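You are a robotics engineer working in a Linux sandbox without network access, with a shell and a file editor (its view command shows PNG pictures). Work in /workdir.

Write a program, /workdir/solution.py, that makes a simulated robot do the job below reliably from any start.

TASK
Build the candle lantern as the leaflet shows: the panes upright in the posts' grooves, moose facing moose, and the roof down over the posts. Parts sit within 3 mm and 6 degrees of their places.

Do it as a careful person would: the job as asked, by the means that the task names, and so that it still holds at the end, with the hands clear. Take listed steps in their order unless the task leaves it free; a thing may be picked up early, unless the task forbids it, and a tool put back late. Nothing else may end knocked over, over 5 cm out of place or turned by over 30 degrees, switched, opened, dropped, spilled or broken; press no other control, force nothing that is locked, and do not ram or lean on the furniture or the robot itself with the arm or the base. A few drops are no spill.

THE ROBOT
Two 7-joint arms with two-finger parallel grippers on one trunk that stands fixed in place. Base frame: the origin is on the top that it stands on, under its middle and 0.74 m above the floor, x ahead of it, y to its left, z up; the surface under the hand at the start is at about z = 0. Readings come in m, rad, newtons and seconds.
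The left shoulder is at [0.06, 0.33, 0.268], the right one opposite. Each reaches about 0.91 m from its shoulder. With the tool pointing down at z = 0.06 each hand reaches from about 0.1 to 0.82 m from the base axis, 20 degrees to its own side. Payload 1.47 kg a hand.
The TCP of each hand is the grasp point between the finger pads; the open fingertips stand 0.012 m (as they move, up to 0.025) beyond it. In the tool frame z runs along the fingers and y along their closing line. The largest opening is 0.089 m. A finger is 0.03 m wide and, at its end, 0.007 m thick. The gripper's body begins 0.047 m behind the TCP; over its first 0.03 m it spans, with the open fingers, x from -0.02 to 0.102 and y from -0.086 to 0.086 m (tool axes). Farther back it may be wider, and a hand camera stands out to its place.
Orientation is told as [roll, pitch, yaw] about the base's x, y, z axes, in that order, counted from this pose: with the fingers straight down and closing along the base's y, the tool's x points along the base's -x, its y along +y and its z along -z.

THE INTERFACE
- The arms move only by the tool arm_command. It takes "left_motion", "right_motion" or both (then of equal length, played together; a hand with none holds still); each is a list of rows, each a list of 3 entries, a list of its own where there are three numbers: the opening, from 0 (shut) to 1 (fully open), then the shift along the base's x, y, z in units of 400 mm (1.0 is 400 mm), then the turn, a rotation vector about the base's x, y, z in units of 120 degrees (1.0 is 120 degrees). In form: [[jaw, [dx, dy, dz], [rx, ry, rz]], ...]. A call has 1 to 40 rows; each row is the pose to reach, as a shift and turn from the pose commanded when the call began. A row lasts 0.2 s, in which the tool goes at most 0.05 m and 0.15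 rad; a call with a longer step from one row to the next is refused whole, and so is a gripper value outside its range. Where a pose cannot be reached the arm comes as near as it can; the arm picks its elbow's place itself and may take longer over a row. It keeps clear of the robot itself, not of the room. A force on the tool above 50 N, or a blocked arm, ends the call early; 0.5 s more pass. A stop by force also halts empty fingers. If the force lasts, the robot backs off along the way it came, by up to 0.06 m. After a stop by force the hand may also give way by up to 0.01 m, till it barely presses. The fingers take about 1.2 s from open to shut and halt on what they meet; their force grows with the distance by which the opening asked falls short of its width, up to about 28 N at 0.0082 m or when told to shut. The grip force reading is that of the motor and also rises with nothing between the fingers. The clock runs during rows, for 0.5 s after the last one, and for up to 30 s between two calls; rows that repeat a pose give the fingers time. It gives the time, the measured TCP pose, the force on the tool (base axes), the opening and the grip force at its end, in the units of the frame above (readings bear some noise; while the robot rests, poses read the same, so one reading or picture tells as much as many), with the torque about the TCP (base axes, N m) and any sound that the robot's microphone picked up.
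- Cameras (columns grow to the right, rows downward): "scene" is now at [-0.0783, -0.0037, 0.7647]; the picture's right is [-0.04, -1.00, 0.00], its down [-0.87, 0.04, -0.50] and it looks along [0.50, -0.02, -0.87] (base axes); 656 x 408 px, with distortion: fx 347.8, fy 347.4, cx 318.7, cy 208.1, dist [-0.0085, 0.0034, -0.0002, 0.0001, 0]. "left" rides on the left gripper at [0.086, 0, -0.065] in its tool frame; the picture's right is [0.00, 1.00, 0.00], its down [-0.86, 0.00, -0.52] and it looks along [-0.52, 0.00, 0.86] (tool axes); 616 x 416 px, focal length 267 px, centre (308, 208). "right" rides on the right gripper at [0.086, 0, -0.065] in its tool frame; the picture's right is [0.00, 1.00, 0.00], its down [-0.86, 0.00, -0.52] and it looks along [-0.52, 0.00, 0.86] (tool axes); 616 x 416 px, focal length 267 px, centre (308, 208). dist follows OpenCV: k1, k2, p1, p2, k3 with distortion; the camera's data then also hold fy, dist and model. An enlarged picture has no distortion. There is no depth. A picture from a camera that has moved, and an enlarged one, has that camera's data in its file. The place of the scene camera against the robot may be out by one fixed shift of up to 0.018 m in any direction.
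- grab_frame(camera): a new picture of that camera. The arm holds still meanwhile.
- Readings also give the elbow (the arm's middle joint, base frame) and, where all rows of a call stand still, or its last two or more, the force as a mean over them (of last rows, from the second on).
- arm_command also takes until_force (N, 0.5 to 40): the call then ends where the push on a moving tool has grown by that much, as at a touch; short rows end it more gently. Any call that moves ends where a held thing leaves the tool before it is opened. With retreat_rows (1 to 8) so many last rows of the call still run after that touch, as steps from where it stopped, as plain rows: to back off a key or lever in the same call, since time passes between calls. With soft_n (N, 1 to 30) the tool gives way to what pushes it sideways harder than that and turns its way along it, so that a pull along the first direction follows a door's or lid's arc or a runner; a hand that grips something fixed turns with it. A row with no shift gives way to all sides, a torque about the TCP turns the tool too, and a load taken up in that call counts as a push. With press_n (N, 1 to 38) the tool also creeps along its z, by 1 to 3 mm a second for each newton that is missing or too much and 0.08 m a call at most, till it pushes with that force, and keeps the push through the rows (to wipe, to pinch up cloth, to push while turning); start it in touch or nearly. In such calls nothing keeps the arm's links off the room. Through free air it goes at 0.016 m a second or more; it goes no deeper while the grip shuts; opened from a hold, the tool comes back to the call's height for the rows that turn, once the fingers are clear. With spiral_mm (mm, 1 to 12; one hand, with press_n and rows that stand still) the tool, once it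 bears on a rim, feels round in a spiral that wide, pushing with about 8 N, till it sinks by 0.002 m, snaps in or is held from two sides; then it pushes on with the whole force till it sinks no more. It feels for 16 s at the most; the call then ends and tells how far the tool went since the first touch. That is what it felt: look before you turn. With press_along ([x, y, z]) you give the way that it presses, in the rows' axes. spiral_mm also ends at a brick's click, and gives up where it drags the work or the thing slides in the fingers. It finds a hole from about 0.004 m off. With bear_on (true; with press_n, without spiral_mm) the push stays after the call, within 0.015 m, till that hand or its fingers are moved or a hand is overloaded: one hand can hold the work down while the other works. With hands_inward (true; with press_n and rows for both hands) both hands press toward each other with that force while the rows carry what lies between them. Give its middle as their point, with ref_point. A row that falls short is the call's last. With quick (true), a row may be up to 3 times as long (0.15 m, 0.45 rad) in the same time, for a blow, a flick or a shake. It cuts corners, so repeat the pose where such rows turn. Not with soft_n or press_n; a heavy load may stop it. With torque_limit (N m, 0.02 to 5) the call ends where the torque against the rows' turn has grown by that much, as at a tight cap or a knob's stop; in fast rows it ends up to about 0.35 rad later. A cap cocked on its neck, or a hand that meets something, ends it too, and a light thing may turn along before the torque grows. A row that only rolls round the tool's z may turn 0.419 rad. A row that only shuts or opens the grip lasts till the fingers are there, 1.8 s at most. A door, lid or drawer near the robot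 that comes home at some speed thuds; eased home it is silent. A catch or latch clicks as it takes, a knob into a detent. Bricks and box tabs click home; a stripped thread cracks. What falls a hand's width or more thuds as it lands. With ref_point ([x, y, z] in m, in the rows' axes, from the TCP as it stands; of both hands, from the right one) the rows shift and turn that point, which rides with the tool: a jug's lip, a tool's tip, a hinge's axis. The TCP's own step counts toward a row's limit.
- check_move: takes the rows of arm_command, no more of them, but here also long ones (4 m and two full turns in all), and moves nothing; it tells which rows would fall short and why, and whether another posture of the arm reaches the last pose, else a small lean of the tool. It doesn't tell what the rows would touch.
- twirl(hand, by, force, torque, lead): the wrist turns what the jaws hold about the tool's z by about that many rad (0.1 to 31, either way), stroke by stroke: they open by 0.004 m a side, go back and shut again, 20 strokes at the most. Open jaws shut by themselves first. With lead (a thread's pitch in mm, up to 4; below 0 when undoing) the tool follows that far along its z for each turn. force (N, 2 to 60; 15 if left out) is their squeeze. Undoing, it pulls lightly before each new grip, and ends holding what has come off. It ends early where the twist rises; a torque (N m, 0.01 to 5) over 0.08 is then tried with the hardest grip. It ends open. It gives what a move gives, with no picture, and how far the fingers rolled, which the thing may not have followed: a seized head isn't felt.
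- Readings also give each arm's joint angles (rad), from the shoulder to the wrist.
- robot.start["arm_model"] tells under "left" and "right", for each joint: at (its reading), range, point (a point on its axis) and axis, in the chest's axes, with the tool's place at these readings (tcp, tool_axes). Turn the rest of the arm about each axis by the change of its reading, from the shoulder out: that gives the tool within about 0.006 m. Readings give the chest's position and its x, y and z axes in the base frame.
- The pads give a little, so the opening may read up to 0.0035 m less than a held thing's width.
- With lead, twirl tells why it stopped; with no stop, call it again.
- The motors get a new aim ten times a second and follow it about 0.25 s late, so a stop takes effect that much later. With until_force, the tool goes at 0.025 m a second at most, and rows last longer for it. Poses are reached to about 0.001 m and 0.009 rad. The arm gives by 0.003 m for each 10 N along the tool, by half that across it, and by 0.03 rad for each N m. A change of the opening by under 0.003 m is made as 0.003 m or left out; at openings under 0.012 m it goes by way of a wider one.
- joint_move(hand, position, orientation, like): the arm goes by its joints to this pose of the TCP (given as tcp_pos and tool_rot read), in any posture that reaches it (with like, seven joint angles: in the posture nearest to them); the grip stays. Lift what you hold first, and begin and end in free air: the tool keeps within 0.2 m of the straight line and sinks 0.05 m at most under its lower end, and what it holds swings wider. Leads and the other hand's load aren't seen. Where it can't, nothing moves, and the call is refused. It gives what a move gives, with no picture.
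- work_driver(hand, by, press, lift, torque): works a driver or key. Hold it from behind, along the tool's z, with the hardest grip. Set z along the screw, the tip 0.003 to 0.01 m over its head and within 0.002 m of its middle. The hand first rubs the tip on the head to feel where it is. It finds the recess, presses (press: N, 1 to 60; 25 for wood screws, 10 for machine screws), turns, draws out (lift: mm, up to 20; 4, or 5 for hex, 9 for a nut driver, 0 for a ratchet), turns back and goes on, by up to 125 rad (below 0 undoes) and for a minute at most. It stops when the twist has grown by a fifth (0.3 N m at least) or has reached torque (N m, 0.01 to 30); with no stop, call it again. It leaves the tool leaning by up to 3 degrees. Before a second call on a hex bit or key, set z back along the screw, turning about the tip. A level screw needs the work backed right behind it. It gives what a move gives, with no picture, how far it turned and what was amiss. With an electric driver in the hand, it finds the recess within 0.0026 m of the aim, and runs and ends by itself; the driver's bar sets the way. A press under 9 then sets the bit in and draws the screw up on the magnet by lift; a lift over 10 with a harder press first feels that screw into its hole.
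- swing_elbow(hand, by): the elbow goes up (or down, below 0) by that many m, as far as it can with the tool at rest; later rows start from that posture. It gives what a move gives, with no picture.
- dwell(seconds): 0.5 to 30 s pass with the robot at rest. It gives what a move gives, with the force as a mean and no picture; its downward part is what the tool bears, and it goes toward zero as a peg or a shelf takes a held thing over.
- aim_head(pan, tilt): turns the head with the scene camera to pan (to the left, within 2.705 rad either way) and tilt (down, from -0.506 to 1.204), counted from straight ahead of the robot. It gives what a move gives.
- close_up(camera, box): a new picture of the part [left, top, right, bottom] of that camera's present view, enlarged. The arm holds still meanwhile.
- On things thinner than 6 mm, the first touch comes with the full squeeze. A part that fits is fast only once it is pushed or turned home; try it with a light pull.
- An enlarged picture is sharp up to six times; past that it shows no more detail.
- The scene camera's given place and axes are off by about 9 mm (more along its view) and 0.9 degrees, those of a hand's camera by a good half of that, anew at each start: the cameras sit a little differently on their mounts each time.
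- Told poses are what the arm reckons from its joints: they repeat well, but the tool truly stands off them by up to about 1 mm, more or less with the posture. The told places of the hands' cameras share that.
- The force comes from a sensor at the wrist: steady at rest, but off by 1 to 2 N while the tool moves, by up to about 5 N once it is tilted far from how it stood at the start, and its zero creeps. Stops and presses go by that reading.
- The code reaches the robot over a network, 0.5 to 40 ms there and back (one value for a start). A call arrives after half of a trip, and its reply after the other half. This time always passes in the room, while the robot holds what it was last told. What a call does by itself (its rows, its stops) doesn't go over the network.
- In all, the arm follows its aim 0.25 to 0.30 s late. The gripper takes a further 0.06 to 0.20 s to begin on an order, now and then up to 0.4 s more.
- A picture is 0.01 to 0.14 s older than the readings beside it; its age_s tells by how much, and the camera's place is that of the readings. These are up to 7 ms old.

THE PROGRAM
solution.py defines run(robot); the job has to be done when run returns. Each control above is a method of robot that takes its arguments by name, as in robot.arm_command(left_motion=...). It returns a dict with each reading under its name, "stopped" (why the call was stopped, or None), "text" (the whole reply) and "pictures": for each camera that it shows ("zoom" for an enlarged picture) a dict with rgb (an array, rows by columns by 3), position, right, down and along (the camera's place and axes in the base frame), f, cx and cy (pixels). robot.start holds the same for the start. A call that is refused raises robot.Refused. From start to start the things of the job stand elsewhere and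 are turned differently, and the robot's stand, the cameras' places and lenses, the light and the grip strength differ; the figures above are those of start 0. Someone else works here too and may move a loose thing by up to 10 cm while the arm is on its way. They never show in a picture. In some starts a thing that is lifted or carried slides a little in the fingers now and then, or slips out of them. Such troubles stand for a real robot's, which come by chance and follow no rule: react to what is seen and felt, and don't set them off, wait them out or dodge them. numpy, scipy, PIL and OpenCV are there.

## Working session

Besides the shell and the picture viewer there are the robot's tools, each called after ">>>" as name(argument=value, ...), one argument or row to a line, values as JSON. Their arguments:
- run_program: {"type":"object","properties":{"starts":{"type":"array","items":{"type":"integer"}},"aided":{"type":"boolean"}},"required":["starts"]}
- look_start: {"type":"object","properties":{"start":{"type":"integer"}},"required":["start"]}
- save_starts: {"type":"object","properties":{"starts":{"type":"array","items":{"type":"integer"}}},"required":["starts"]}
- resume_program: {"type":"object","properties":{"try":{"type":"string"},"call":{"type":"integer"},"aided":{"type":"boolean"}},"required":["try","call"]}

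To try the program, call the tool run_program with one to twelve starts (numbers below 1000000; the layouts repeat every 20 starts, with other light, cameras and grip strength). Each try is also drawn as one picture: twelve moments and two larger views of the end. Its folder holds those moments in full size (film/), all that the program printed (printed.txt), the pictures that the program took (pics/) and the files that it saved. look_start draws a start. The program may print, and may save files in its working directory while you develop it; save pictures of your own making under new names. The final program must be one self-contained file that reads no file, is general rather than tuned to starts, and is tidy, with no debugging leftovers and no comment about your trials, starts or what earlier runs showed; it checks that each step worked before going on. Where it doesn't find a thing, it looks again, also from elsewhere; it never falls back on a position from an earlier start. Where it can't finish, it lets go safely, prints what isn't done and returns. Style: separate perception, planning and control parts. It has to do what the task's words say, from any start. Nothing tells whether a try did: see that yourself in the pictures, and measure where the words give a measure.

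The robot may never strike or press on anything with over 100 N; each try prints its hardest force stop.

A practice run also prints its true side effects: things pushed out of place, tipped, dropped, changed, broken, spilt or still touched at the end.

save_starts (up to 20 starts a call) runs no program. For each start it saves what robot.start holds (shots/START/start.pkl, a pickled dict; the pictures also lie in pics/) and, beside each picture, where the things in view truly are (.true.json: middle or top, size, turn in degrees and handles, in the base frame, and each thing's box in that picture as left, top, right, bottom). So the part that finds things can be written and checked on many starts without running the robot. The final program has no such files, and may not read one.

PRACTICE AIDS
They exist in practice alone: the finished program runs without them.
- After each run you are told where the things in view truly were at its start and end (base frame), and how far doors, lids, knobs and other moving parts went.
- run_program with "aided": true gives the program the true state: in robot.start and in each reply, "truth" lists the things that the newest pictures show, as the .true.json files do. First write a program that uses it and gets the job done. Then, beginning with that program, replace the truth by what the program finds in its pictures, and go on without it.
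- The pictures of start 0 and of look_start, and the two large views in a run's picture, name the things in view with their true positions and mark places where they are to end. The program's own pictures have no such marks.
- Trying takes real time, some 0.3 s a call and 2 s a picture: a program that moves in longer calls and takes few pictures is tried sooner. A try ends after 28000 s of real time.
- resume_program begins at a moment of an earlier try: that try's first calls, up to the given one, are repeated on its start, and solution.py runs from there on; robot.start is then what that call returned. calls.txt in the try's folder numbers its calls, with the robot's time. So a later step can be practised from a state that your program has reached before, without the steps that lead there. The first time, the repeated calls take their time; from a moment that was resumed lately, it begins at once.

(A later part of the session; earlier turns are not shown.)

```bash
cd /workdir && wc -l dev/p*.py && cat dev/p1_geom.py dev/p2_shapes.py
```

```text
   131 dev/p1_geom.py
   335 dev/p2_shapes.py
   438 dev/p3_percept.py
   102 dev/p3a_hunt.py
   140 dev/p3b_bench.py
   375 dev/p4_plan.py
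   223 dev/p5_control.py
   483 dev/p6_job.py
    83 dev/p9_debug.py
  2310 total
"""Builds the candle lantern: candle, four posts, two moose panes, two pine panes, roof.

The file has five parts: geometry, the shapes of the parts, perception, planning, control, and
last the job itself.  Lengths are in metres, angles in radians, poses are 4 x 4 matrices.
"""
import itertools
from dataclasses import dataclass, field
from functools import cached_property, lru_cache

import cv2
import numpy as np
from scipy import ndimage
from scipy.optimize import least_squares
from scipy.spatial import ConvexHull, KDTree
from scipy.spatial.transform import Rotation

# ======================================================================================
# Geometry
# ======================================================================================

MM = 0.001
QUARTER = np.pi / 2
UP = np.array([0.0, 0.0, 1.0])


def pose(position=(0, 0, 0), turn=(0, 0, 0)):
    """The pose with this position and this rotation vector."""
    T = np.eye(4)
    T[:3, :3] = Rotation.from_rotvec(turn).as_matrix()
    T[:3, 3] = position
    return T


def upright(x, y, z=0.0, yaw=0.0):
    return pose((x, y, z), (0, 0, yaw))


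def inverse(T):
    out = np.eye(4)
    out[:3, :3] = T[:3, :3].T
    out[:3, 3] = -T[:3, :3].T @ T[:3, 3]
    return out


def apply(T, points):
    return np.asarray(points, float) @ T[:3, :3].T + T[:3, 3]


def shifted(T, shift):
    """The pose moved along the base's axes."""
    return pose(shift) @ T


def yaw_of(T):
    return np.arctan2(T[1, 0], T[0, 0])


def lean_of(T):
    return np.arccos(np.clip(T[2, 2], -1, 1))


def turn_between(A, B):
    """The rotation vector, in the base's axes, that takes A's axes to B's."""
    return Rotation.from_matrix(B[:3, :3] @ A[:3, :3].T).as_rotvec()


def distance(A, B):
    return np.linalg.norm(A[:3, 3] - B[:3, 3])


def blend(A, B, share):
    """The pose this share of the way from A to B."""
    T = pose(turn=share * turn_between(A, B)) @ A
    T[:3, 3] = A[:3, 3] + share * (B[:3, 3] - A[:3, 3])
    return T


def at_height(T, z):
    return shifted(T, (0, 0, z - T[2, 3]))


def straightened(T):
    """The pose of a part that leans in its block, once it is set upright there."""
    return upright(*apply(T, (0, 0, 0.009))[:2], T[2, 3], yaw_of(T))


def wrap(angle, period=2 * np.pi):
    return (angle + period / 2) % period - period / 2


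def unit(v):
    v = np.asarray(v, float)
    return v / np.maximum(np.linalg.norm(v, axis=-1, keepdims=True), 1e-12)


def quarter_turns():
    return [upright(0, 0, 0, k * QUARTER) for k in range(4)]


class Solid:
    """A convex body: the points p with normals @ p <= offsets."""

    def __init__(self, normals, offsets):
        self.normals, self.offsets = np.asarray(normals, float), np.asarray(offsets, float)

    @classmethod
    def box(cls, low, high):
        return cls(np.vstack([np.eye(3), -np.eye(3)]), np.r_[high, -np.asarray(low)])

    @classmethod
    def hull(cls, points):
        planes = np.unique(np.round(ConvexHull(points).equations, 7), axis=0)
        return cls(planes[:, :3], -planes[:, 3])

    def at(self, T):
        normals = self.normals @ T[:3, :3].T
        return Solid(normals, self.offsets + normals @ T[:3, 3])

    def gap(self, points):
        """A lower bound of each point's distance from the body; below 0 inside."""
        return (points @ self.normals.T - self.offsets).max(axis=-1)

    def hides(self, eye, points, grown):
        """Which of the points lie behind the body, seen from the eye."""
        start = self.normals @ eye - self.offsets - grown
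        rate = (points - eye) @ self.normals.T
        rate = np.where(np.abs(rate) < 1e-12, 1e-12, rate)
        crossing = -start / rate
        enter = np.where(rate < 0, crossing, 0).max(axis=1)
        leave = np.where(rate > 0, crossing, 1).min(axis=1)
        return enter < leave


# ======================================================================================
# The shapes of the parts.  Each has its origin in the middle of its foot, with z up.
# ======================================================================================

BASE_HALF, BASE_TOP = 0.064, 0.022
POST_SPACING = 0.046
POST_HALF, POST_LENGTH, TENON = 0.010, 0.129, 0.014
POST_TOP = BASE_TOP - TENON + POST_LENGTH
GROOVE_FLOOR = 0.005
PANE_HALF, PANE_THICKNESS, PANE_HEIGHT = 0.0405, 0.003, 0.112
CANDLE_RADIUS, CANDLE_HEIGHT = 0.018, 0.060
CUP_TOP = 0.034
ROOF_HALF, ROOF_SKIRT, ROOF_RECESS = 0.0614, 0.0145, 0.012
RACK_TOP = 0.024


def square(half, z, depth=None, centre=(0, 0)):
    depth = half if depth is None else depth
    corners = [(half, depth), (-half, depth), (-half, -depth), (half, -depth)]
    return np.array([(centre[0] + x, centre[1] + y, z) for x, y in corners])


def circle(radius, z, count=24):
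    angles = np.arange(count) * 2 * np.pi / count
    return np.stack([radius * np.cos(angles), radius * np.sin(angles), np.full(count, z)], axis=1)


def patch(half, z, depth=None, count=5):
    """Points spread over a level rectangle."""
    steps = np.linspace(-1, 1, count)
    return np.array([(half * i, (depth or half) * j, z) for i in steps for j in steps])


def fence(half, z, depth=None):
    """Points round a level rectangle."""
    corners = square(half, z, depth)
    return np.vstack([corners + s * (np.roll(corners, 1, 0) - corners) for s in (0, .25, .5, .75)])


def between(starts, ends):
    return np.stack([starts, ends], axis=1).astype(float)


def path(points):
    return between(points[:-1], points[1:])


def loop(points):
    return between(points, np.roll(points, -1, axis=0))


def mantle(tones, ring, low, high, step=0.011):
    """Patches on the sides of a prism: the tones it may show, its middle, and its area as an outward vector."""
    def middles(length):
        count = max(1, round(length / step))
        return (np.arange(count) + 0.5) / count

    patches = []
    for corner, side in zip(ring, np.roll(ring, -1, axis=0) - ring):
        shares = list(itertools.product(middles(np.linalg.norm(side)), middles(high - low)))
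        area = np.cross(side, UP) * (high - low) / len(shares)
        patches += [(tones, corner + along * side + (low + up * (high - low)) * UP, area) for along, up in shares]
    return patches


@dataclass(eq=False)
class Shape:
    """What a thing looks like and what room it takes."""
    name: str
    edges: np.ndarray                             # straight edges: (count, 2 ends, 3)
    solids: list
    columns: list = field(default_factory=list)   # rounded shafts: (ring at the foot, height of the top)
    colours: list = field(default_factory=list)   # (colour, weight, points that show it)
    period: float = 2 * np.pi                     # the turn about z after which it looks the same
    skin: list = field(default_factory=list)      # coloured patches, to find it by when it has fallen
    sketch: np.ndarray = None                     # its main lines, to the same end
    telltale: np.ndarray = None                   # edges that nothing else is mistaken for

    def outline(self, eye):
        """The edges, with the two sides of each shaft as seen from the eye."""
        lines = [self.edges]
        for ring, top in self.columns:
            rays = (ring - eye) @ (1, 1j, 0)
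            angles = np.angle(rays / rays.mean())
            sides = ring[[angles.argmin(), angles.argmax()]]
            lines.append(between(sides, sides * (1, 1, 0) + top * UP))
        return np.concatenate(lines)

    @cached_property
    def skeleton(self):
        """Points along all the edges."""
        spacing = 0.008
        lines = np.concatenate([self.outline(eye) for eye in square(1.0, 0)[:2]])
        runs = [np.linspace(a, b, int(np.linalg.norm(b - a) / spacing) + 2) for a, b in lines]
        points = np.vstack(runs)
        return points[np.unique(np.round(points / spacing * 2), axis=0, return_index=True)[1]]

    @cached_property
    def radius(self):
        return np.linalg.norm(self.edges, axis=-1).max()

    @cached_property
    def middle(self):
        return self.edges[..., 2].max() / 2 * UP


def joined(name, members, period=2 * np.pi):
    """One shape made of several upright ones, each with its pose."""
    return Shape(name,
                 np.concatenate([apply(T, shape.edges) for shape, T in members]),
                 [solid.at(T) for shape, T in members for solid in shape.solids],
                 columns=[(apply(T, ring), top + T[2, 3]) for shape, T in members for ring, top in shape.columns],
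                 colours=[(colour, weight, apply(T, points)) for shape, T in members
                          for colour, weight, points in shape.colours],
                 period=period)


def slab(half, depth, top, chamfer=0.0014):
    """The edges and the body of a board with a chamfered top."""
    face = square(half - chamfer, top, depth - chamfer)
    rim, foot = square(half, top - chamfer, depth), square(half, 0, depth)
    return [loop(face), loop(rim), between(rim, foot)], Solid.hull(np.vstack([face, rim, foot]))


def base_shape():
    edges, board = slab(BASE_HALF, BASE_HALF, BASE_TOP)
    sockets = square(POST_SPACING, BASE_TOP)
    edges += [loop(square(0.0062, BASE_TOP, centre=socket)) for socket in sockets]
    edges += [loop(circle(0.0222, CUP_TOP)), loop(circle(0.0222, BASE_TOP))]
    cup = Solid.hull(np.vstack([circle(0.0222, CUP_TOP), circle(0.0222, 0.01)]))
    colours = [("pale", 1.0, np.vstack([fence(0.057, BASE_TOP), fence(0.032, BASE_TOP)])),
               ("pale", -0.8, fence(0.083, BASE_TOP / 2)),
               ("dark", 0.5, sockets), ("orange", 0.4, circle(0.021, CUP_TOP, 8))]
    return Shape("base", np.concatenate(edges), [board, cup], colours=colours, period=QUARTER)


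def candle_shape():
    face, rim = circle(0.016, CANDLE_HEIGHT), circle(CANDLE_RADIUS, CANDLE_HEIGHT - 0.002)
    foot = circle(CANDLE_RADIUS, 0.002)
    colours = [("yellow", 1.0, patch(0.009, CANDLE_HEIGHT, count=3)),
               ("yellow", 0.4, patch(0.006, CANDLE_HEIGHT / 2, count=3)),
               ("yellow", -0.8, circle(0.045, CANDLE_HEIGHT / 2, 12))]
    skin = mantle(("wax",), circle(CANDLE_RADIUS, 0, 12), 0, CANDLE_HEIGHT)
    for z, outward in ((0, -UP), (CANDLE_HEIGHT, UP)):
        skin += [(("wax",), point, outward * np.pi * CANDLE_RADIUS ** 2 / 8) for point in circle(0.012, z, 8)]
    wick = between(circle(0.0007, CANDLE_HEIGHT + 0.001, 4), circle(0.0007, CANDLE_HEIGHT + 0.006, 4))
    return Shape("candle", np.concatenate([loop(face), loop(rim), loop(foot)]),
                 [Solid.hull(np.vstack([face, rim, foot]))],
                 [(circle(CANDLE_RADIUS, 0.002, 90), CANDLE_HEIGHT - 0.002)], colours, 0, skin,
                 np.concatenate([loop(circle(0.017, z, 10)) for z in (0.001, CANDLE_HEIGHT - 0.001)]), wick)


def groove_edges():
    """The edges of a groove in a post's +x face: its flared mouth and its two long rims."""
    mouth = [(0.009, 0.0035), (GROOVE_FLOOR, 0.0035), (GROOVE_FLOOR, -0.0035), (0.009, -0.0035)]
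    rims = [[(POST_HALF, y, POST_LENGTH - 0.005), (POST_HALF, y, TENON + 0.002)]
            for y in (0.0021, -0.0021)]
    return np.concatenate([path(np.array([(x, y, POST_LENGTH) for x, y in mouth])), rims])


def post_shape(grooved):
    """A post with its grooves in the +x and +y faces, or one whose grooves are not yet known."""
    def ring(z):
        return np.vstack([apply(T, [(POST_HALF, -0.009, z), (POST_HALF, 0.009, z)])
                          for T in quarter_turns()])

    top, rim, shoulder = square(0.009, POST_LENGTH), ring(POST_LENGTH - MM), ring(TENON)
    neck, waist, tip = square(0.0059, TENON), square(0.0059, 0.003), square(0.0035, 0)
    edges = [between(neck, waist), loop(waist), loop(tip)]
    for k, T in enumerate(quarter_turns()):
        has_groove = grooved and k < 2
        gap = 0.0035 if has_groove else 0
        for x, z, inner in ((0.009, POST_LENGTH, gap), (POST_HALF, POST_LENGTH - MM, gap), (POST_HALF, TENON, 0.006)):
            edges.append(apply(T, [[(x, sign * inner, z), (x, sign * 0.009, z)] for sign in (1, -1)]))
        if has_groove:
            edges.append(apply(T, groove_edges()))
    solids = [Solid.hull(np.vstack([top, rim, shoulder])), Solid.hull(np.vstack([neck, waist, tip]))]
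    spine = np.array([(0, 0, z) for z in (0.035, 0.06, 0.09, 0.12)])
    skin = mantle(("walnut",), square(POST_HALF, 0), TENON, POST_LENGTH) + mantle(("walnut",), square(0.0059, 0), 0, TENON)
    ends = square(POST_HALF, TENON), square(POST_HALF, POST_LENGTH)
    sketch = np.concatenate([between(*ends), loop(ends[0]), loop(ends[1]), edges[0]])
    return Shape("post", np.concatenate(edges), solids, [(shoulder, POST_LENGTH - MM)], [("brown", 0.35, spine)],
                 2 * np.pi if grooved else QUARTER, skin, sketch, np.concatenate([edges[0], loop(shoulder)]))


def pane_shape(name, colour, tone=None, sunk=0.0):
    """A pane with its width along x, or what shows of one that is sunk into a slot."""
    top, foot = (square(PANE_HALF, z, PANE_THICKNESS / 2) for z in (PANE_HEIGHT, sunk))
    sky = np.array([(x, 0, z) for x in (-0.034, -0.017, 0.017, 0.034) for z in (0.084, 0.104)])
    faces = np.array([(PANE_HALF, 0, 0), (-PANE_HALF, 0, 0)])
    bands = (((tone,), 0.088, PANE_HEIGHT), ((tone, "ink"), 0.014, 0.088), (("ink",), 0, 0.014))
    return Shape(name, np.concatenate([loop(top), loop(foot), between(top, foot)]),
                 [Solid.hull(np.vstack([top, foot]))], colours=[(colour, 0.35, sky)], period=np.pi,
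                 skin=[patch for tones, low, high in bands for patch in mantle(tones, faces, low, high)],
                 sketch=np.concatenate([loop(np.vstack([faces, faces[::-1] + PANE_HEIGHT * UP])), [faces + 0.0145 * UP]]),
                 telltale=np.concatenate([loop(top), between(top, top * (1, 1, 0.22))]))


def pane_end_shape():
    """The long edges of a pane's -x end, which faces the camera when the pane is in the fingers."""
    sides = [[(-PANE_HALF, y, 0.012), (-PANE_HALF, y, PANE_HEIGHT - 0.012)] for y in (-0.0015, 0.0015)]
    return Shape("pane end", np.array(sides), [])


def roof_shape():
    foot, eaves, ridge = square(ROOF_HALF, 0), square(ROOF_HALF, ROOF_SKIRT), square(0.020, 0.0386)
    cap = circle(0.0187, 0.064)
    edges = [loop(foot), loop(eaves), between(foot, eaves), between(eaves, ridge), loop(cap)]
    chimney = np.vstack([circle(0.016, 0.03), cap, [(0, 0, 0.070)]])
    colours = [("copper", 1.0, np.vstack([fence(0.052, 0.02), fence(0.03, 0.033)])),
               ("copper", -0.8, fence(0.080, 0.01))]
    return Shape("roof", np.concatenate(edges),
                 [Solid.hull(np.vstack([foot, eaves, ridge])), Solid.hull(chimney)],
                 colours=colours, period=QUARTER)


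def rack_shape(name, half, depth, around, period):
    edges, board = slab(half, depth, RACK_TOP)
    colours = [("pale", 0.5, fence(half - 0.007, RACK_TOP, depth - 0.007)),
               ("pale", -0.4, fence(half + 0.018, RACK_TOP / 2, depth + 0.018))] + around
    return Shape(name, np.concatenate(edges), [board], colours=colours, period=period)


def block_shape(name, low, high):
    corners = np.array(list(itertools.product(*zip(low, high))))
    sides = [between(corners[::2], corners[1::2]), loop(corners[[1, 3, 7, 5]])]
    return Shape(name, np.concatenate(sides), [Solid.box(low, high)])


def leaflet_shape():
    """The leaflet on its stand, with its origin in the middle of its front foot, facing -x."""
    face = np.array([(0, 0.21, 0), (0, -0.21, 0), (0.132, -0.21, 0.265), (0.132, 0.21, 0.265)])
    back = np.array([(0.2, 0.21, 0), (0.2, -0.21, 0)])
    across = np.linspace(-0.2, 0.2, 11)
    paper = [(0.004, y, 0.008) for y in across]
    paper += [(z / 2, y, z) for z in (0.03, 0.06) for y in (-0.203, 0.203)]
    beside = [(-0.010, y, 0) for y in across]
    beside += [(z / 2, y, z) for z in (0.008, 0.03, 0.06) for y in (-0.222, 0.222)]
    return Shape("leaflet", loop(face), [Solid.hull(np.vstack([face, back]))],
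                 colours=[("white", 1.0, np.array(paper)), ("white", -1.0, np.array(beside))])


BASE, CANDLE, ROOF, LEAFLET = base_shape(), candle_shape(), roof_shape(), leaflet_shape()
POST, PLAIN_POST = post_shape(grooved=True), post_shape(grooved=False)
MOOSE, PINE = pane_shape("moose pane", "orange", "amber"), pane_shape("pine pane", "green", "leaf")
PANES = (MOOSE, PINE)
SLOTTED_PANE, PANE_END = pane_shape("pane", "print", sunk=0.0187), pane_end_shape()
POST_RACK = rack_shape("post block", 0.052, 0.052, [("brown", -0.8, fence(0.085, 0.06))], QUARTER)
PANE_RACK = rack_shape("pane block", 0.100, 0.046, [("print", -0.8, fence(0.115, 0.09, 0.09))], np.pi)
MAST = block_shape("mast", (-0.06, -0.03, 0), (0.03, 0.03, 0.7))
PATCH = block_shape("patch of the bench", (-0.07, -0.07, 0), (0.07, 0.07, 0.06))
NEIGHBOUR = block_shape("next bench place", (0.1, 0.46, 0), (0.7, 0.8, 0.15))

# Where the parts stand in their blocks at first.
POST_HOLES = [upright(x, y, RACK_TOP - TENON) for x, y, _ in square(0.030, 0)]
PANE_SLOTS = [upright(x, y, 0.006) for x, y, _ in square(0.050, 0, 0.028)]

# Where they are to end, on the base.  Each post turns its grooves toward its two neighbours.
CANDLE_SEAT = upright(0, 0, BASE_TOP)
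POST_SEATS = [T @ upright(-POST_SPACING, -POST_SPACING, BASE_TOP - TENON) for T in quarter_turns()]
PANE_SEATS = [T @ upright(0, -POST_SPACING, BASE_TOP) for T in quarter_turns()]
ROOF_SEAT = upright(0, 0, POST_TOP - ROOF_RECESS)

# The hand's frame has its origin at the TCP.  With the fingers pointing down, its z is up, its y
# is their closing line, and the camera sits on the -x side.
FULL_OPENING, TIP_HALF = 0.0888, 0.011
CAMERA_MOUNT = pose((-0.0864, 0, 0.065), (0, -np.radians(31.13), 0)) @ pose(turn=unit((1, 1, 0)) * np.pi)


def finger_reach(opening):
    """How far the fingertips stand beyond the TCP."""
    return 0.025 - 0.013 * (opening / FULL_OPENING) ** 3


def hand_bodies(opening):
    """The corners of the two fingers, their linkage, the wrist and the camera."""
    bodies = []
    for side in (1, -1):
        tip = square(TIP_HALF, -finger_reach(opening), 0.004, (0, side * (opening / 2 + 0.004)))
        pad = square(0.016, 0.0, 0.007, (0, side * (opening / 2 + 0.007)))
        root = square(0.020, 0.047, 0.016, (0, side * (opening / 2 + 0.016)))
        bodies.append(np.vstack([tip, pad, root]))
    for half, depth, centre, heights in ((0.020, 0.062 + 0.27 * opening, (0, 0), (0.044, 0.10)),
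                                         (0.050, 0.062, (0, 0), (0.072, 0.25)),
                                         (0.054, 0.040, (-0.054, 0), (0.047, 0.15))):
        bodies.append(np.vstack([square(half, z, depth, centre) for z in heights]))
    return bodies


@lru_cache(maxsize=None)
def hand_solids(opening):
    return [Solid.hull(body) for body in hand_bodies(opening)]


def hand_shape(opening):
    """A hand as an obstacle for the other one."""
    rings = [np.reshape(body, (-1, 4, 3)) for body in hand_bodies(opening)]
    edges = [loop(ring) for body in rings for ring in body] + [between(body[0], body[-1]) for body in rings]
    return Shape("other hand", np.concatenate(edges), hand_solids(opening))


HAND = Shape("hand", np.zeros((0, 2, 3)), [])


class Thing:
    """A thing on the bench.  Its place counts from what it stands in, or else from the robot."""

    def __init__(self, shape, place, holder=None):
        self.shape, self.place, self.holder = shape, place, holder
        self.home = None       # a part as it last stood
        self.lost = False      # it is not where it was last seen
        self.fallen = False    # it may lie or lean any way

    @property
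    def pose(self):
        return self.place if self.holder is None else self.holder.pose @ self.place

    @property
    def held(self):
        return self.holder is not None and self.holder.shape is HAND

    @property
    def middle(self):
        return apply(self.pose, self.shape.middle)

    def put(self, T, holder=None):
        self.place, self.holder = T if holder is None else inverse(holder.pose) @ T, holder

    def solids(self):
        return [solid.at(self.pose) for solid in self.shape.solids]

    def points(self):
        return apply(self.pose, self.shape.skeleton)
```

```bash
cd /workdir && cat dev/p4_plan.py
```

```text
# ======================================================================================
# Planning: which hand takes which part how, and which way it goes
# ======================================================================================

SHOULDERS = {"left": np.array([0.06, 0.33]), "right": np.array([0.06, -0.33])}
OTHER = {"left": "right", "right": "left"}
PARKED = {"left": upright(0.24, 0.54, 0.40, 2.2), "right": upright(0.24, -0.54, 0.40, -2.2)}
HOVER = 0.195      # with the TCP this high, the fingers pass over everything that stands
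SLIDE_ROOM = 0.04  # a part can slide this far down in the fingers before it falls
OFFER_HEIGHT = 0.29   # at which one hand holds a part for the other
SEARCH_PLACES = [np.array(place) for place in itertools.product((0.15, 0.33, 0.51), (-0.36, -0.18, 0, 0.18, 0.36))]
LEANS = (0.0, 0.35, -0.35)    # of the hand about its closing line, for places close to a shoulder


@dataclass
class Handling:
    """How a kind of part is taken."""
    height: float      # of the TCP above the part's foot
    width: float       # between the pads
    opening: float     # on the way down and after letting go
    turns: tuple       # the yaws that the hand may have against the part


ROUND = tuple(np.arange(24) * np.pi / 12)
SQUARE = tuple(np.arange(4) * QUARTER)
HANDLING = {
    CANDLE: Handling(0.052, 0.036, 0.058, ROUND),
    POST: Handling(0.112, 0.020, 0.040, SQUARE),
    MOOSE: Handling(0.100, 0.003, 0.024, SQUARE[::2]),
    ROOF: Handling(0.066, 0.037, 0.060, SQUARE),
}


@dataclass
class SideGrip:
    """A way to take a part that has fallen."""
    heights: tuple     # of the fingers above its foot; the first leaves just room for the other hand
    width: float
    opening: float
    depth: float       # how far the shut fingertips go beyond the part's axis
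    sides: tuple = (1, 1)         # whether the hand may come along the part's x and along its y
    turns: tuple = SQUARE[::2]    # of the hand, from closing across the part's length


SIDE_GRIPS = {
    CANDLE: [SideGrip((0.015, 0.030, 0.045), 0.036, 0.058, 0.018),
             SideGrip((0.030,), 0.060, FULL_OPENING, -0.003, turns=SQUARE[1::2])],
    POST: [SideGrip((0.060, 0.044, 0.028, 0.080, 0.100, 0.117), 0.020, 0.040, 0.010)],
    MOOSE: [SideGrip((0.050, 0.034, 0.014, 0.075, 0.098), 0.081, FULL_OPENING, 0.0015, (0, 1)),
            SideGrip((0.050, 0.034), 0.003, 0.024, -0.016, (1, 0))],
}
for table in (HANDLING, SIDE_GRIPS):
    table[PLAIN_POST], table[PINE] = table[POST], table[MOOSE]


def bearing(side, point):
    dx, dy = point[:2] - SHOULDERS[side]
    return np.arctan2(dy, dx)


def wrist_angle(side, hand):
    """The wrist's roll for a hand that points down; its stops are at 0 and at a full turn."""
    return (yaw_of(hand) - bearing(side, hand[:3, 3])) % (2 * np.pi)


def strain(side, hand):
    """How awkward a pose is for an arm: below 1 it is easy, at infinity out of reach."""
    tcp_wrist_camera = apply(hand, [(0, 0, 0), (0, 0, 0.2), (-0.09, 0, 0.07)])[:, :2]
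    own = (np.linalg.norm(tcp_wrist_camera[:2] - SHOULDERS[side], axis=1) + (0.06, 0)).min()
    other = (np.linalg.norm(tcp_wrist_camera - SHOULDERS[side] * (1, -1), axis=1) + (0.06, 0, -0.04)).min()
    roll = abs(wrist_angle(side, hand) - np.pi)
    if not 0.125 < own < 0.78 or other < 0.125 or roll > np.pi - 0.3 or lean_of(hand) > 0.85:
        return np.inf
    return (0.05 * roll + 2 * ramp(roll, np.pi - 0.8, np.pi - 0.3) + 4 * ramp(own, 0.23, 0.14)
            + 2 * ramp(own, 0.5, 0.78) + 5 * ramp(other, 0.24, 0.13) + 4 * lean_of(hand))


def clearance(hand, opening, things, load=()):
    """The least room between the things and the hand with the points of its load."""
    corners = apply(hand, np.vstack(hand_bodies(opening) + list(load)))
    room = 0.1
    for thing in things:
        if distance(hand, thing.pose) > thing.shape.radius + 0.3:
            continue
        points = apply(inverse(hand) @ thing.pose, thing.shape.skeleton)
        room = min([room] + [solid.gap(points).min() for solid in hand_solids(opening)]
                   + [solid.gap(corners).min() for solid in thing.solids()])
    return room


def cost_of(side, hand, opening, things):
    cost = strain(side, hand)
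    if np.isfinite(cost):
        room = min(clearance(hand, opening, things), apply(hand, np.vstack(hand_bodies(opening)))[:, 2].min())
        cost += np.inf if room < 0.003 else 6 * ramp(room, 0.025, 0.003) ** 2
    return cost


def straight(start, goal, step, turn_step=0.12):
    """Poses at even steps along the straight way, without the start."""
    turn = np.linalg.norm(turn_between(start, goal))
    count = max(1, int(np.ceil(distance(start, goal) / step)), int(np.ceil(turn / turn_step)))
    return [blend(start, goal, (k + 1) / count) for k in range(count)]


def crossing(side, start, roll, goal, step=0.035, turn_step=0.125):
    """Poses on the way to the goal that go round the shoulders and the mast, and roll the wrist
    from its present angle within its range."""
    leans = [upright(0, 0, 0, -yaw_of(T)) @ T for T in (start, goal)]
    fine = []
    for share in np.linspace(0, 1, 61):
        point = start[:3, 3] + share * (goal[:3, 3] - start[:3, 3])
        for centre, keep in ((SHOULDERS["left"], 0.24), (SHOULDERS["right"], 0.24), (np.zeros(2), 0.22)):
            ends = [min(keep, np.linalg.norm(T[:2, 3] - centre)) for T in (start, goal)]
            keep = np.interp(share, (0, 0.3, 0.7, 1), (ends[0], keep, keep, ends[1]))
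            keep = min(keep, max(ends) + distance(start, goal) / 4)
            away = point[:2] - centre
            point[:2] = centre + unit(away) * max(keep, np.linalg.norm(away))
        yaw = bearing(side, point) + roll + share * (wrist_angle(side, goal) - roll)
        T = upright(0, 0, 0, yaw) @ blend(*leans, share)
        T[:3, 3] = point
        fine.append(T)
    lengths = np.cumsum([0] + [max(distance(a, b) / step, np.linalg.norm(turn_between(a, b)) / turn_step, 1e-9)
                               for a, b in zip(fine, fine[1:])])
    marks = np.interp(np.linspace(0, lengths[-1], int(lengths[-1]) + 2)[1:], lengths, np.arange(61))
    return [blend(fine[min(int(m), 59)], fine[min(int(m), 59) + 1], m - min(int(m), 59)) for m in marks]


def safe_height(way, least, opening, things, load):
    """The lowest height at which the hand and its load clear the things all along the way."""
    height = least
    for hand in way[::2] + way[-1:]:
        while height < 0.5 and clearance(at_height(hand, height), opening, things, load) < 0.022:
            height += 0.01
    return height


def holds_on(part):
    """The hand's poses on the top of a part, in the part's frame.  A fallen one may leave less room."""
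    handling = HANDLING[part.shape]
    heights = (handling.height, handling.height + 0.01)[:1 + part.fallen]
    return [upright(0, 0, height, turn) @ pose(turn=(0, lean, 0))
            for height, turn, lean in itertools.product(heights, handling.turns, LEANS)]


def backed_off(hand, by):
    """The hand's pose this far back on its way in: as steeply up as its open fingers allow."""
    return shifted(hand, by * unit(UP - hand[:3, 1] * hand[2, 1]))


def in_fingers(shape, T):
    """The pose, in the hand's frame, that a part at T takes as the pads square it up."""
    across = T[1, :3]
    if shape in (CANDLE, ROOF) and abs(across[2]) < 0.7:
        across = across * (1, 1, 0)
    else:
        across = across * (np.abs(across) == np.abs(across).max())
    T = pose(turn=np.cross(T[:3, :3] @ unit(across), (0, 1, 0))) @ T
    T = shifted(T, (0, -apply(T, shape.middle)[1], 0))
    return max(like_poses(shape, T), key=lambda like: like[0, 0]) if shape in PANES else T


def like_poses(shape, T):
    """The poses in which the shape is the same as in this one."""
    turns = np.arange(0, 2 * np.pi - 1e-6, shape.period) if shape.period else ROUND
    return [T @ upright(0, 0, 0, turn) for turn in turns]


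@dataclass
class Plan:
    cost: float
    side: str
    part: Thing
    hands: list               # the hand's poses where it meets the part and where it leaves it
    grip: object = None       # none for a push
    seat: np.ndarray = None   # the part's final pose on the base, if this grip can bring it there

    def repeats(self, side, hand):
        return side == self.side and any(distance(hand, T) < 0.015 and np.linalg.norm(turn_between(hand, T)) < 0.3
                                         for T in self.hands)


def puts_for(bench, side, part, hold, seats, costs):
    """Yields the cost, the part's pose on the base and the hand's pose for each way into these seats.
    `hold` is the hand's pose on the part; `costs` keeps the costs that are known already."""
    for seat in seats:
        for like in like_poses(part.shape, seat):
            put = bench.base.pose @ like @ hold
            key = tuple(put.round(2).flat)
            if key not in costs:
                costs[key] = cost_of(side, put, HANDLING[part.shape].opening, bench.things(but=[part]))
            yield costs[key], like, put


def plans_for(bench, part, seats, side):
    """Yields the ways for this arm to bring the part, held by its top, to one of these seats."""
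    handling, costs = HANDLING[part.shape], {}
    if part.shape not in PANES and lean_of(part.pose) > STANDING and not part.held:
        return
    for hold in [inverse(part.place)] if part.held else holds_on(part):
        picks = [] if part.held else [(part.pose if part.fallen else straightened(part.pose)) @ hold]
        first = sum(cost_of(side, pick, handling.opening, bench.things(but=[part])) for pick in picks)
        if np.isfinite(first):
            for second, seat, put in puts_for(bench, side, part, hold, seats, costs):
                roll = np.ptp([wrist_angle(side, hand) for hand in picks + [put]])
                yield Plan(first + second + 0.05 * roll, side, part, picks + [put], handling, seat)


def partner_cost(bench, part, seats, side):
    """How hard it would be for the other arm to set the part into one of these seats."""
    costs = {}
    return min([8] + [cost for hold in holds_on(part) for cost, _, _ in puts_for(bench, OTHER[side], part, hold, seats, costs)])


def leaves_room(shape, hold):
    """Whether this hold on a part's side lets the other hand at its top: low, square, camera down."""
    return hold[2, 0] > 0.96 and hold[2, 3] < SIDE_GRIPS[shape][0].heights[0] + 0.005


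def side_holds(grip, T):
    """Yields the hand's poses, in the part's frame, on a part that has fallen to T.  Where the part
    seems to lie flat, the fingers close level."""
    up = T[2, :2] * np.maximum(grip.sides, np.abs(T[2, :2]) < 0.1)
    across = upright(0, 0, 0, np.arctan2(-up[1], -up[0])) @ pose(turn=(0, -QUARTER, 0))
    for height, turn, lean in itertools.product(grip.heights, grip.turns, (0, 0.35, -0.35, 0.7, -0.7)):
        yield pose(height * UP) @ across @ tips_at(upright(0, 0, -grip.depth, turn), lean, grip.width)


def tips_at(T, lean, opening):
    """The pose of a hand, leaning about its closing line, whose fingertips end at T."""
    return T @ pose(turn=(0, lean, 0)) @ pose((finger_reach(opening) + TIP_HALF * abs(np.tan(lean))) * UP)


def side_plans(bench, part, seats, side):
    """Yields the ways for this arm to take a fallen part by its side, and no other part with it."""
    extra = 5 + partner_cost(bench, part, seats, side)
    others = [other for other in bench.things(but=[part]) if other in bench.parts]
    for grip in SIDE_GRIPS[part.shape]:
        for hold in side_holds(grip, part.pose):
            hand = part.pose @ hold
            cost = np.mean([cost_of(side, backed_off(hand, by), grip.opening, bench.things()) for by in (0.008, 0.03, 0.06)])
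            if np.isfinite(cost) and clearance(backed_off(hand, -0.007), max(grip.width - 0.008, 0), others) > 0.002:
                cost += 3 * (not leaves_room(part.shape, hold)) + 10 * abs(hold[2, 3] - grip.heights[0])
                yield Plan(cost + extra, side, part, [hand], grip)


def clear_pushes(bench, part):
    """Yields the shifts that bring a fallen part into the open without meeting anything, and how
    crowded it still lies then."""
    points, others = part.points(), bench.things(but=[part])
    around = KDTree(np.vstack([other.points() for other in others])[:, :2])
    solids = [solid for other in others for solid in other.solids()]

    def crowding(shift):
        return ramp(around.query((points + shift)[:, :2])[0], 0.08, 0).mean()

    def depth(shift):
        return -min(0, *[solid.gap(points + shift + 0.004 * UP).min() for solid in solids])

    first = np.arctan2(*part.pose[1::-1, 2])
    for heading, length in itertools.product(first + np.arange(12) * np.pi / 6, (0.06, 0.12)):
        shift = length * np.array([np.cos(heading), np.sin(heading), 0])
        on_bench = np.all((part.middle + shift)[:2] == np.clip((part.middle + shift)[:2], BENCH_LOW, BENCH_HIGH))
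        if on_bench and crowding(shift) < crowding(0) - 0.1 and all(
                depth(share * shift) < depth(0) + MM for share in np.arange(0.002, length, 0.002) / length):
            yield shift, crowding(shift)


def pushing_plans(bench, part, sides):
    """Yields the ways to push a fallen part into the open with shut fingertips."""
    others = bench.things(but=[part])
    for shift, crowding in clear_pushes(bench, part):
        way, points = unit(shift), part.points()
        for aside, floor in itertools.product((0, 0.02, -0.02), (0, RACK_TOP)):
            offsets = points - part.middle - aside * np.cross(UP, way)
            behind = points[(np.abs(offsets @ np.cross(UP, way)) < 0.009) & (offsets @ way < 0.01)]
            behind = behind[behind @ way < (behind @ way).min(initial=9) + 0.004]
            if not len(behind) or behind[:, 2].max() < floor - 0.002:
                continue
            tips = behind.mean(axis=0) - 0.024 * way
            tips[2] = max(floor + 0.0005, tips[2] - 0.012)
            for side, turn, lean in itertools.product(sides, SQUARE, (0, 0.5, -0.5)):
                start = tips_at(upright(*tips, np.arctan2(way[1], way[0]) + turn), lean, 0)
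                end = shifted(start, shift + 0.012 * way)
                cost = cost_of(side, shifted(start, 0.006 * UP), 0, bench.things()) + strain(side, end)
                if np.isfinite(cost) and all(clearance(shifted(hand, 0.006 * UP), 0, others) > 0.003
                                             for hand in straight(start, end, 0.015)):
                    yield Plan(cost + 8 * crowding + 50 * abs(aside), side, part, [start, end])


def offers(bench, side, hold):
    """Poses in which a level hand holds its part upright for the other one, the best first."""
    choices, mirror = [], np.sign(SHOULDERS[side][1])
    for x, y, slant in itertools.product((0.3, 0.35, 0.4), np.arange(0.05, 0.36, 0.05), (0.5, 0.9, -0.4)):
        spot = np.array([x, -mirror * y])
        yaw = bearing(side, spot) + mirror * slant - np.arctan2(-hold[1, 2], -hold[0, 2])
        far = np.linalg.norm(spot - SHOULDERS[side] * (1, -1))
        cost = 10 * abs(far - 0.33) + 2 * ramp(np.linalg.norm(spot - bench.base.pose[:2, 3]), 0.2, 0.05) + y
        choices.append((cost + abs(slant - 0.6), at_height(upright(*spot, 0, yaw) @ hold, OFFER_HEIGHT)))
    return [hand for _, hand in sorted(choices, key=lambda choice: choice[0])]


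def laying_plans(bench, part, side, giver):
    """Yields the ways for this arm to lay down a part that it holds by its side, each costed also
    by how well the giver can take it from there."""
    axis, things, best = part.place[:3, 2], bench.things(but=[part]), SIDE_GRIPS[part.shape][0]
    lean = np.sign(axis[0]) * np.arcsin(axis[2])
    for spot, turn in itertools.product(free_spots(bench, part, np.array([0.35, 0]))[::3], SQUARE):
        hand = upright(0, 0, 0, turn) @ pose(turn=(0, lean, 0))
        points = apply(hand @ part.place, part.shape.skeleton)
        hand = shifted(hand, np.r_[spot - points.mean(axis=0)[:2], -points[:, 2].min()])
        anew = hand @ part.place @ next(side_holds(best, hand @ part.place))
        cost = sum(cost_of(arm, backed_off(T, 0.02), best.opening, things) for arm, T in ((side, hand), (giver, anew)))
        yield Plan(cost, side, part, [hand])


def free_spots(bench, part, near):
    """Places on the bench with room all round, the nearest first."""
    taken = np.vstack([thing.points() for thing in bench.things(but=[part])])[:, :2]
    spots = np.array(list(itertools.product(np.arange(0.14, 0.52, 0.02), np.arange(-0.32, 0.33, 0.02))))
    room = np.linalg.norm(spots[:, None] - taken, axis=2).min(axis=1)
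    costs = np.linalg.norm(spots - near[:2], axis=1) + 10 * np.maximum(0.14 - room, 0)
    return [spots[k] for k in np.argsort(costs) if room[k] > 0.095]


def easiest(side, choices):
    """The hand poses of these (extra cost, pose) pairs that seem in reach, the easiest first."""
    costs = [extra + strain(side, hand) + 5 * ramp(np.linalg.norm(apply(hand, (-0.04, 0, 0))[:2]), 0.22, 0.12)
             for extra, hand in choices]
    return [choices[k][1] for k in np.argsort(costs) if np.isfinite(costs[k])]


def vantages(side, thing, yaw):
    """Hand poses from which to measure a thing, the handiest first.  A pane is seen from outside."""
    lowest = max(HOVER, thing.points()[:, 2].max() + 0.06)
    choices = []
    for turn, back, up in itertools.product(np.arange(-6, 6) * np.pi / 6, (0.03, 0.08), (0, 0.06)):
        hand = upright(*thing.pose[:2, 3], lowest + up, yaw + turn) @ pose((-back, 0, 0))
        extra = 0.4 * abs(turn) + 2 * back + up
        if thing.shape in PANES and thing.holder:
            outward = thing.pose[:3, 1] * np.sign(thing.pose[:3, 1] @ (thing.pose - thing.holder.pose)[:3, 3])
            hand = shifted(hand, 0.06 * outward * (1, 1, 0))
            aside = (hand @ CAMERA_MOUNT - thing.pose)[:3, 3] @ outward
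            extra += 1.5 * ramp(aside, 0.11, 0.04) + 9 * (abs(aside) < 0.04)
        choices.append((extra, hand))
    return easiest(side, choices)


def calibration_poses(side, base):
    """For each of five stances round the base, near and far and off the middle, some hand poses."""
    stances = ((0.36, 0.03, 0.08), (HOVER, 0.0, -0.06), (0.36, 0.03, -0.08), (HOVER, 0.0, 0.06), (HOVER, 0.02, 0))
    for roll, (height, back, aside) in zip(np.linspace(1.0, 2 * np.pi - 1.0, 5), stances):
        choices = []
        for turn, more, flip in itertools.product(np.arange(-3, 4) * 0.25, (0, 0.04, -0.04), (1, 0, -1)):
            hand = upright(*base[:2, 3], height, bearing(side, base[:3, 3]) + roll + turn)
            choices.append((abs(turn) + 8 * abs(more) + 0.3 * (1 - flip),
                            hand @ pose((-back - more, flip * aside, 0))))
        yield easiest(side, choices)


def pane_entry(mouth):
    """The poses that lead a pane into two grooves, one corner first.

    The grooves are barely wider apart than the pane, but a post gives way a little at its top.  So
    the tilted pane's low corner enters with room to spare, leans on its groove, and thereby makes
    room for the other one.  `mouth` is the pane's pose with its foot level with the posts' tops.
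    """
    def tilted(inset, height, tilt):
        corner = pose((inset + GROOVE_FLOOR - POST_SPACING, 0, height), (0, -tilt, 0))
        return mouth @ corner @ pose((PANE_HALF, 0, 0))

    return [tilted(0.003, 0.003, 0.11), tilted(0.003, -0.005, 0.11), tilted(-0.0006, -0.005, 0.11),
            tilted(-0.0010, -0.005, 0.0), tilted(0.0005, -0.012, 0.0)]
```

```bash
cd /workdir && cat dev/p5_control.py
```

```text
# ======================================================================================
# Control: the arms and the cameras
# ======================================================================================

SHIFT_UNIT, TURN_UNIT, MOST_ROWS = 0.4, np.radians(120), 40


class Setback(Exception):
    """A step did not work; the job takes stock and tries again."""


class FallsShort(Setback):
    """An arm did not get as far as it was told."""


class Arm:
    """One arm with its gripper and its camera."""

    def __init__(self, robot, side, bench):
        self.robot, self.side, self.bench = robot, side, bench
        self.hand = Thing(HAND, np.eye(4))
        self.load = self.grip = None
        self.rest = None    # the joint angles when parked
        self.note(robot.start)
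        self.aim, self.opening = self.hand.pose, min(self.width, FULL_OPENING)
        self.lens = Camera.of_picture(robot.start["pictures"][side])
        self.mount = CAMERA_MOUNT

    def note(self, reply):
        turn = Rotation.from_euler("xyz", reply[f"{self.side}_tool_rot"]).as_rotvec()
        self.hand.place = pose(reply[f"{self.side}_tcp_pos"], turn)
        self.width = reply[f"{self.side}_grip_width"]
        self.force = reply[f"{self.side}_force"][2]
        self.joints = reply[f"{self.side}_joint angles"]

    @property
    def roll(self):
        """The wrist's angle, which the elbow may carry a little beyond the usual range."""
        by_joint = np.pi + (self.joints[6] if self.side == "left" else -self.joints[6])
        return by_joint + wrap(wrist_angle(self.side, self.aim) - by_joint)

    def rows(self, poses):
        rows, last = [], np.zeros(3)
        for T in poses:
            turn = turn_between(self.aim, T)
            turn = min((turn + k * 2 * np.pi * unit(turn) for k in (-1, 0, 1)),
                       key=lambda other: np.linalg.norm(other - last))
            shift = T[:3, 3] - self.aim[:3, 3]
            rows.append([self.opening / FULL_OPENING, (shift / SHIFT_UNIT).tolist(), (turn / TURN_UNIT).tolist()])
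            last = turn
        return rows

    def can_follow(self, poses):
        try:
            return "fall short" not in self.robot.check_move(**{f"{self.side}_motion": self.rows(poses)})["text"]
        except self.robot.Refused:
            return False

    def follow(self, poses, guard=None):
        """Goes through the poses.  Returns False if a touch of `guard` newtons ended that early."""
        options = {"until_force": guard} if guard else {}
        for first in range(0, len(poses), MOST_ROWS):
            piece = poses[first:first + MOST_ROWS]
            reply = self.robot.arm_command(**{f"{self.side}_motion": self.rows(piece)}, **options)
            self.note(reply)
            astray = (reply["stopped"] or distance(piece[-1], self.hand.pose) > 2 * MM
                      or np.linalg.norm(turn_between(piece[-1], self.hand.pose)) > 0.012)
            self.aim = blend(piece[-1], self.hand.pose, 1.0 if astray else 0.2)
            self.check_load()
            if reply["stopped"]:
                if guard:
                    return False
                raise Setback(f"the {self.side} arm was stopped: {reply['stopped']}")
            if astray and "out of reach" in reply["text"]:
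                raise FallsShort(f"the {self.side} arm falls short")
        return True

    def free_elbow(self):
        """Backs off and swings the elbow over the top, which takes a folded arm away from the trunk."""
        self.go(shifted(self.aim, (0, 0, 0.04)), step=0.008)
        for by in (0.2, -0.14):
            self.note(self.robot.swing_elbow(hand=self.side, by=by))

    def check_load(self):
        if self.load and self.width < self.grip.width - min(0.008, self.grip.width / 2):
            lost, self.load = self.load, None
            self.bench.lose(lost)
            raise Setback(f"the {lost.shape.name} slipped out of the fingers")

    def go(self, goal, step=0.035, turn_step=0.12, guard=None):
        return self.follow(straight(self.aim, goal, step, turn_step), guard)

    def settle(self, goal, within=0.7 * MM):
        """Goes to the goal and takes out what the arm's friction leaves of the way.  Returns False
        if it touched something."""
        if not self.go(goal, step=0.005, guard=4):
            return False
        for _ in range(2):
            miss = (goal - self.hand.pose)[:3, 3] * (1, 1, 0)
            if np.linalg.norm(miss) > within:
                self.follow([shifted(self.aim, miss)] * 2)
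        return True

    def can_work_at(self, hands, margin):
        """Whether the arm gets to these poses, one after the other, with this much to spare."""
        way, roll = [self.aim], self.roll
        for hand in hands:
            above = at_height(hand, max(0.28, hand[2, 3] + 0.06))
            way += crossing(self.side, way[-1], roll, above, 0.15, 0.7)
            way += [shifted(hand, shift) for shift in square(margin, 0)] + [above]
            roll = wrist_angle(self.side, above)
        return self.can_follow(way[1:])

    def way_to(self, goal):
        """A way up, across above everything and down to the goal; None if the arm has none."""
        load = [apply(self.load.place, self.load.shape.skeleton[::3])] if self.load else []
        things = self.bench.things(but=[self.load] + self.bench.fixtures[:1])
        hangs = max((self.aim[2, 3] - apply(self.aim, points)[:, 2].min() for points in load), default=0)
        least = safe_height(crossing(self.side, self.aim, self.roll, goal), max(HOVER, POST_TOP + SLIDE_ROOM + hangs),
                            round(self.width, 3), things, load)
        for height in (least, least + 0.08):
            way = [self.aim]
            if self.aim[2, 3] < height - 2 * MM:
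                way += straight(self.aim, at_height(self.aim, height), 0.035)
                way += way[-1:]
            way += crossing(self.side, way[-1], self.roll, at_height(goal, max(height, goal[2, 3])))
            if distance(way[-1], goal) > 0.1 * MM:
                way += way[-1:] + straight(way[-1], goal, 0.025)
            if self.can_follow(way[:0:-(len(way) // MOST_ROWS + 1)][::-1]):
                return way[1:]
        return None

    def visit(self, choices):
        """Goes to the first of these poses that the arm can reach.  Returns whether there was one."""
        for goal in choices[:12]:
            way = self.way_to(goal)
            if way:
                return self.follow(way)
        return False

    def travel(self, goal):
        if not self.visit([goal]):
            raise Setback(f"the {self.side} arm finds no way")

    def swing_to(self, goal, **posture):
        """Goes by the joints, through free air.  Returns whether the arm has such a pose."""
        angles = Rotation.from_matrix(goal[:3, :3]).as_euler("xyz")
        try:
            self.note(self.robot.joint_move(hand=self.side, position=goal[:3, 3].tolist(),
                                            orientation=angles.tolist(), **posture))
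        except self.robot.Refused:
            return False
        self.aim = self.hand.pose
        self.check_load()
        return distance(self.aim, goal) < 0.01

    def park(self):
        if lean_of(self.aim) > 1.0:
            self.go(at_height(self.aim, OFFER_HEIGHT + 0.06))
            if not self.swing_to(PARKED[self.side], like=self.rest):
                raise Setback(f"the {self.side} arm finds no way back")
        elif distance(self.aim, PARKED[self.side]) > 0.02:
            self.travel(PARKED[self.side])
        self.rest = self.rest or self.joints

    def offer(self, choices):
        """Holds the load up in the first of these poses that the arm has."""
        self.park()
        for goal in choices[:20]:
            if self.swing_to(shifted(goal, 0.06 * UP)):
                return self.go(goal, step=0.015)
        raise Setback(f"the {self.side} arm cannot hold the {self.load.shape.name} up")

    def set_opening(self, opening):
        self.opening = opening
        self.follow([self.aim] * 2)

    def grasp(self, part, grip):
        """Shuts the fingers on a part, which must prove as wide as this way of gripping it says."""
        self.set_opening(0.0)
        if not -min(0.004, grip.width / 2) < self.width - grip.width < 0.004 + grip.width / 20:
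            self.set_opening(grip.opening)
            raise Setback(f"the fingers missed the {part.shape.name}")
        self.load, self.grip = part, grip
        part.place, part.holder = in_fingers(part.shape, inverse(self.hand.pose) @ part.pose), self.hand

    def look(self, points):
        """An enlarged picture of these points."""
        box = self.lens.at(self.hand.pose @ self.mount).box_round(points)
        picture = self.robot.close_up(camera=self.side, box=box)["pictures"]["zoom"]
        camera = Camera.of_picture(picture)
        hand = camera.pose @ inverse(CAMERA_MOUNT)
        hand[:3, 3] = self.hand.pose[:3, 3]
        self.hand.place = hand
        return View(picture["rgb"], camera.at(hand @ self.mount), hand, round(self.width, 3))

    def look_at(self, *things, margin=0.012):
        points = np.vstack([thing.points()[::2] for thing in things])
        return self.look(np.vstack([points + shift for shift in square(margin, 0)]))


class Head:
    """The scene camera, which stays aimed at the bench."""

    def __init__(self, robot):
        self.robot = robot
        self.correction = np.eye(4)
        self.lens = None

    def aim(self, pan, tilt):
        self.robot.aim_head(pan=pan, tilt=tilt)
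        self.lens = Camera.of_picture(self.robot.grab_frame(camera="scene")["pictures"]["scene"])

    def look(self, points):
        box = self.lens.at(self.lens.pose @ self.correction).box_round(points)
        picture = self.robot.close_up(camera="scene", box=box)["pictures"]["zoom"]
        camera = Camera.of_picture(picture)
        return View(picture["rgb"], camera.at(camera.pose @ self.correction))

    def look_at_bench(self):
        return self.look([(x, y, z) for x, z in ((-0.03, 0), (0.62, 0.14)) for y in (-0.46, 0.46)])
```

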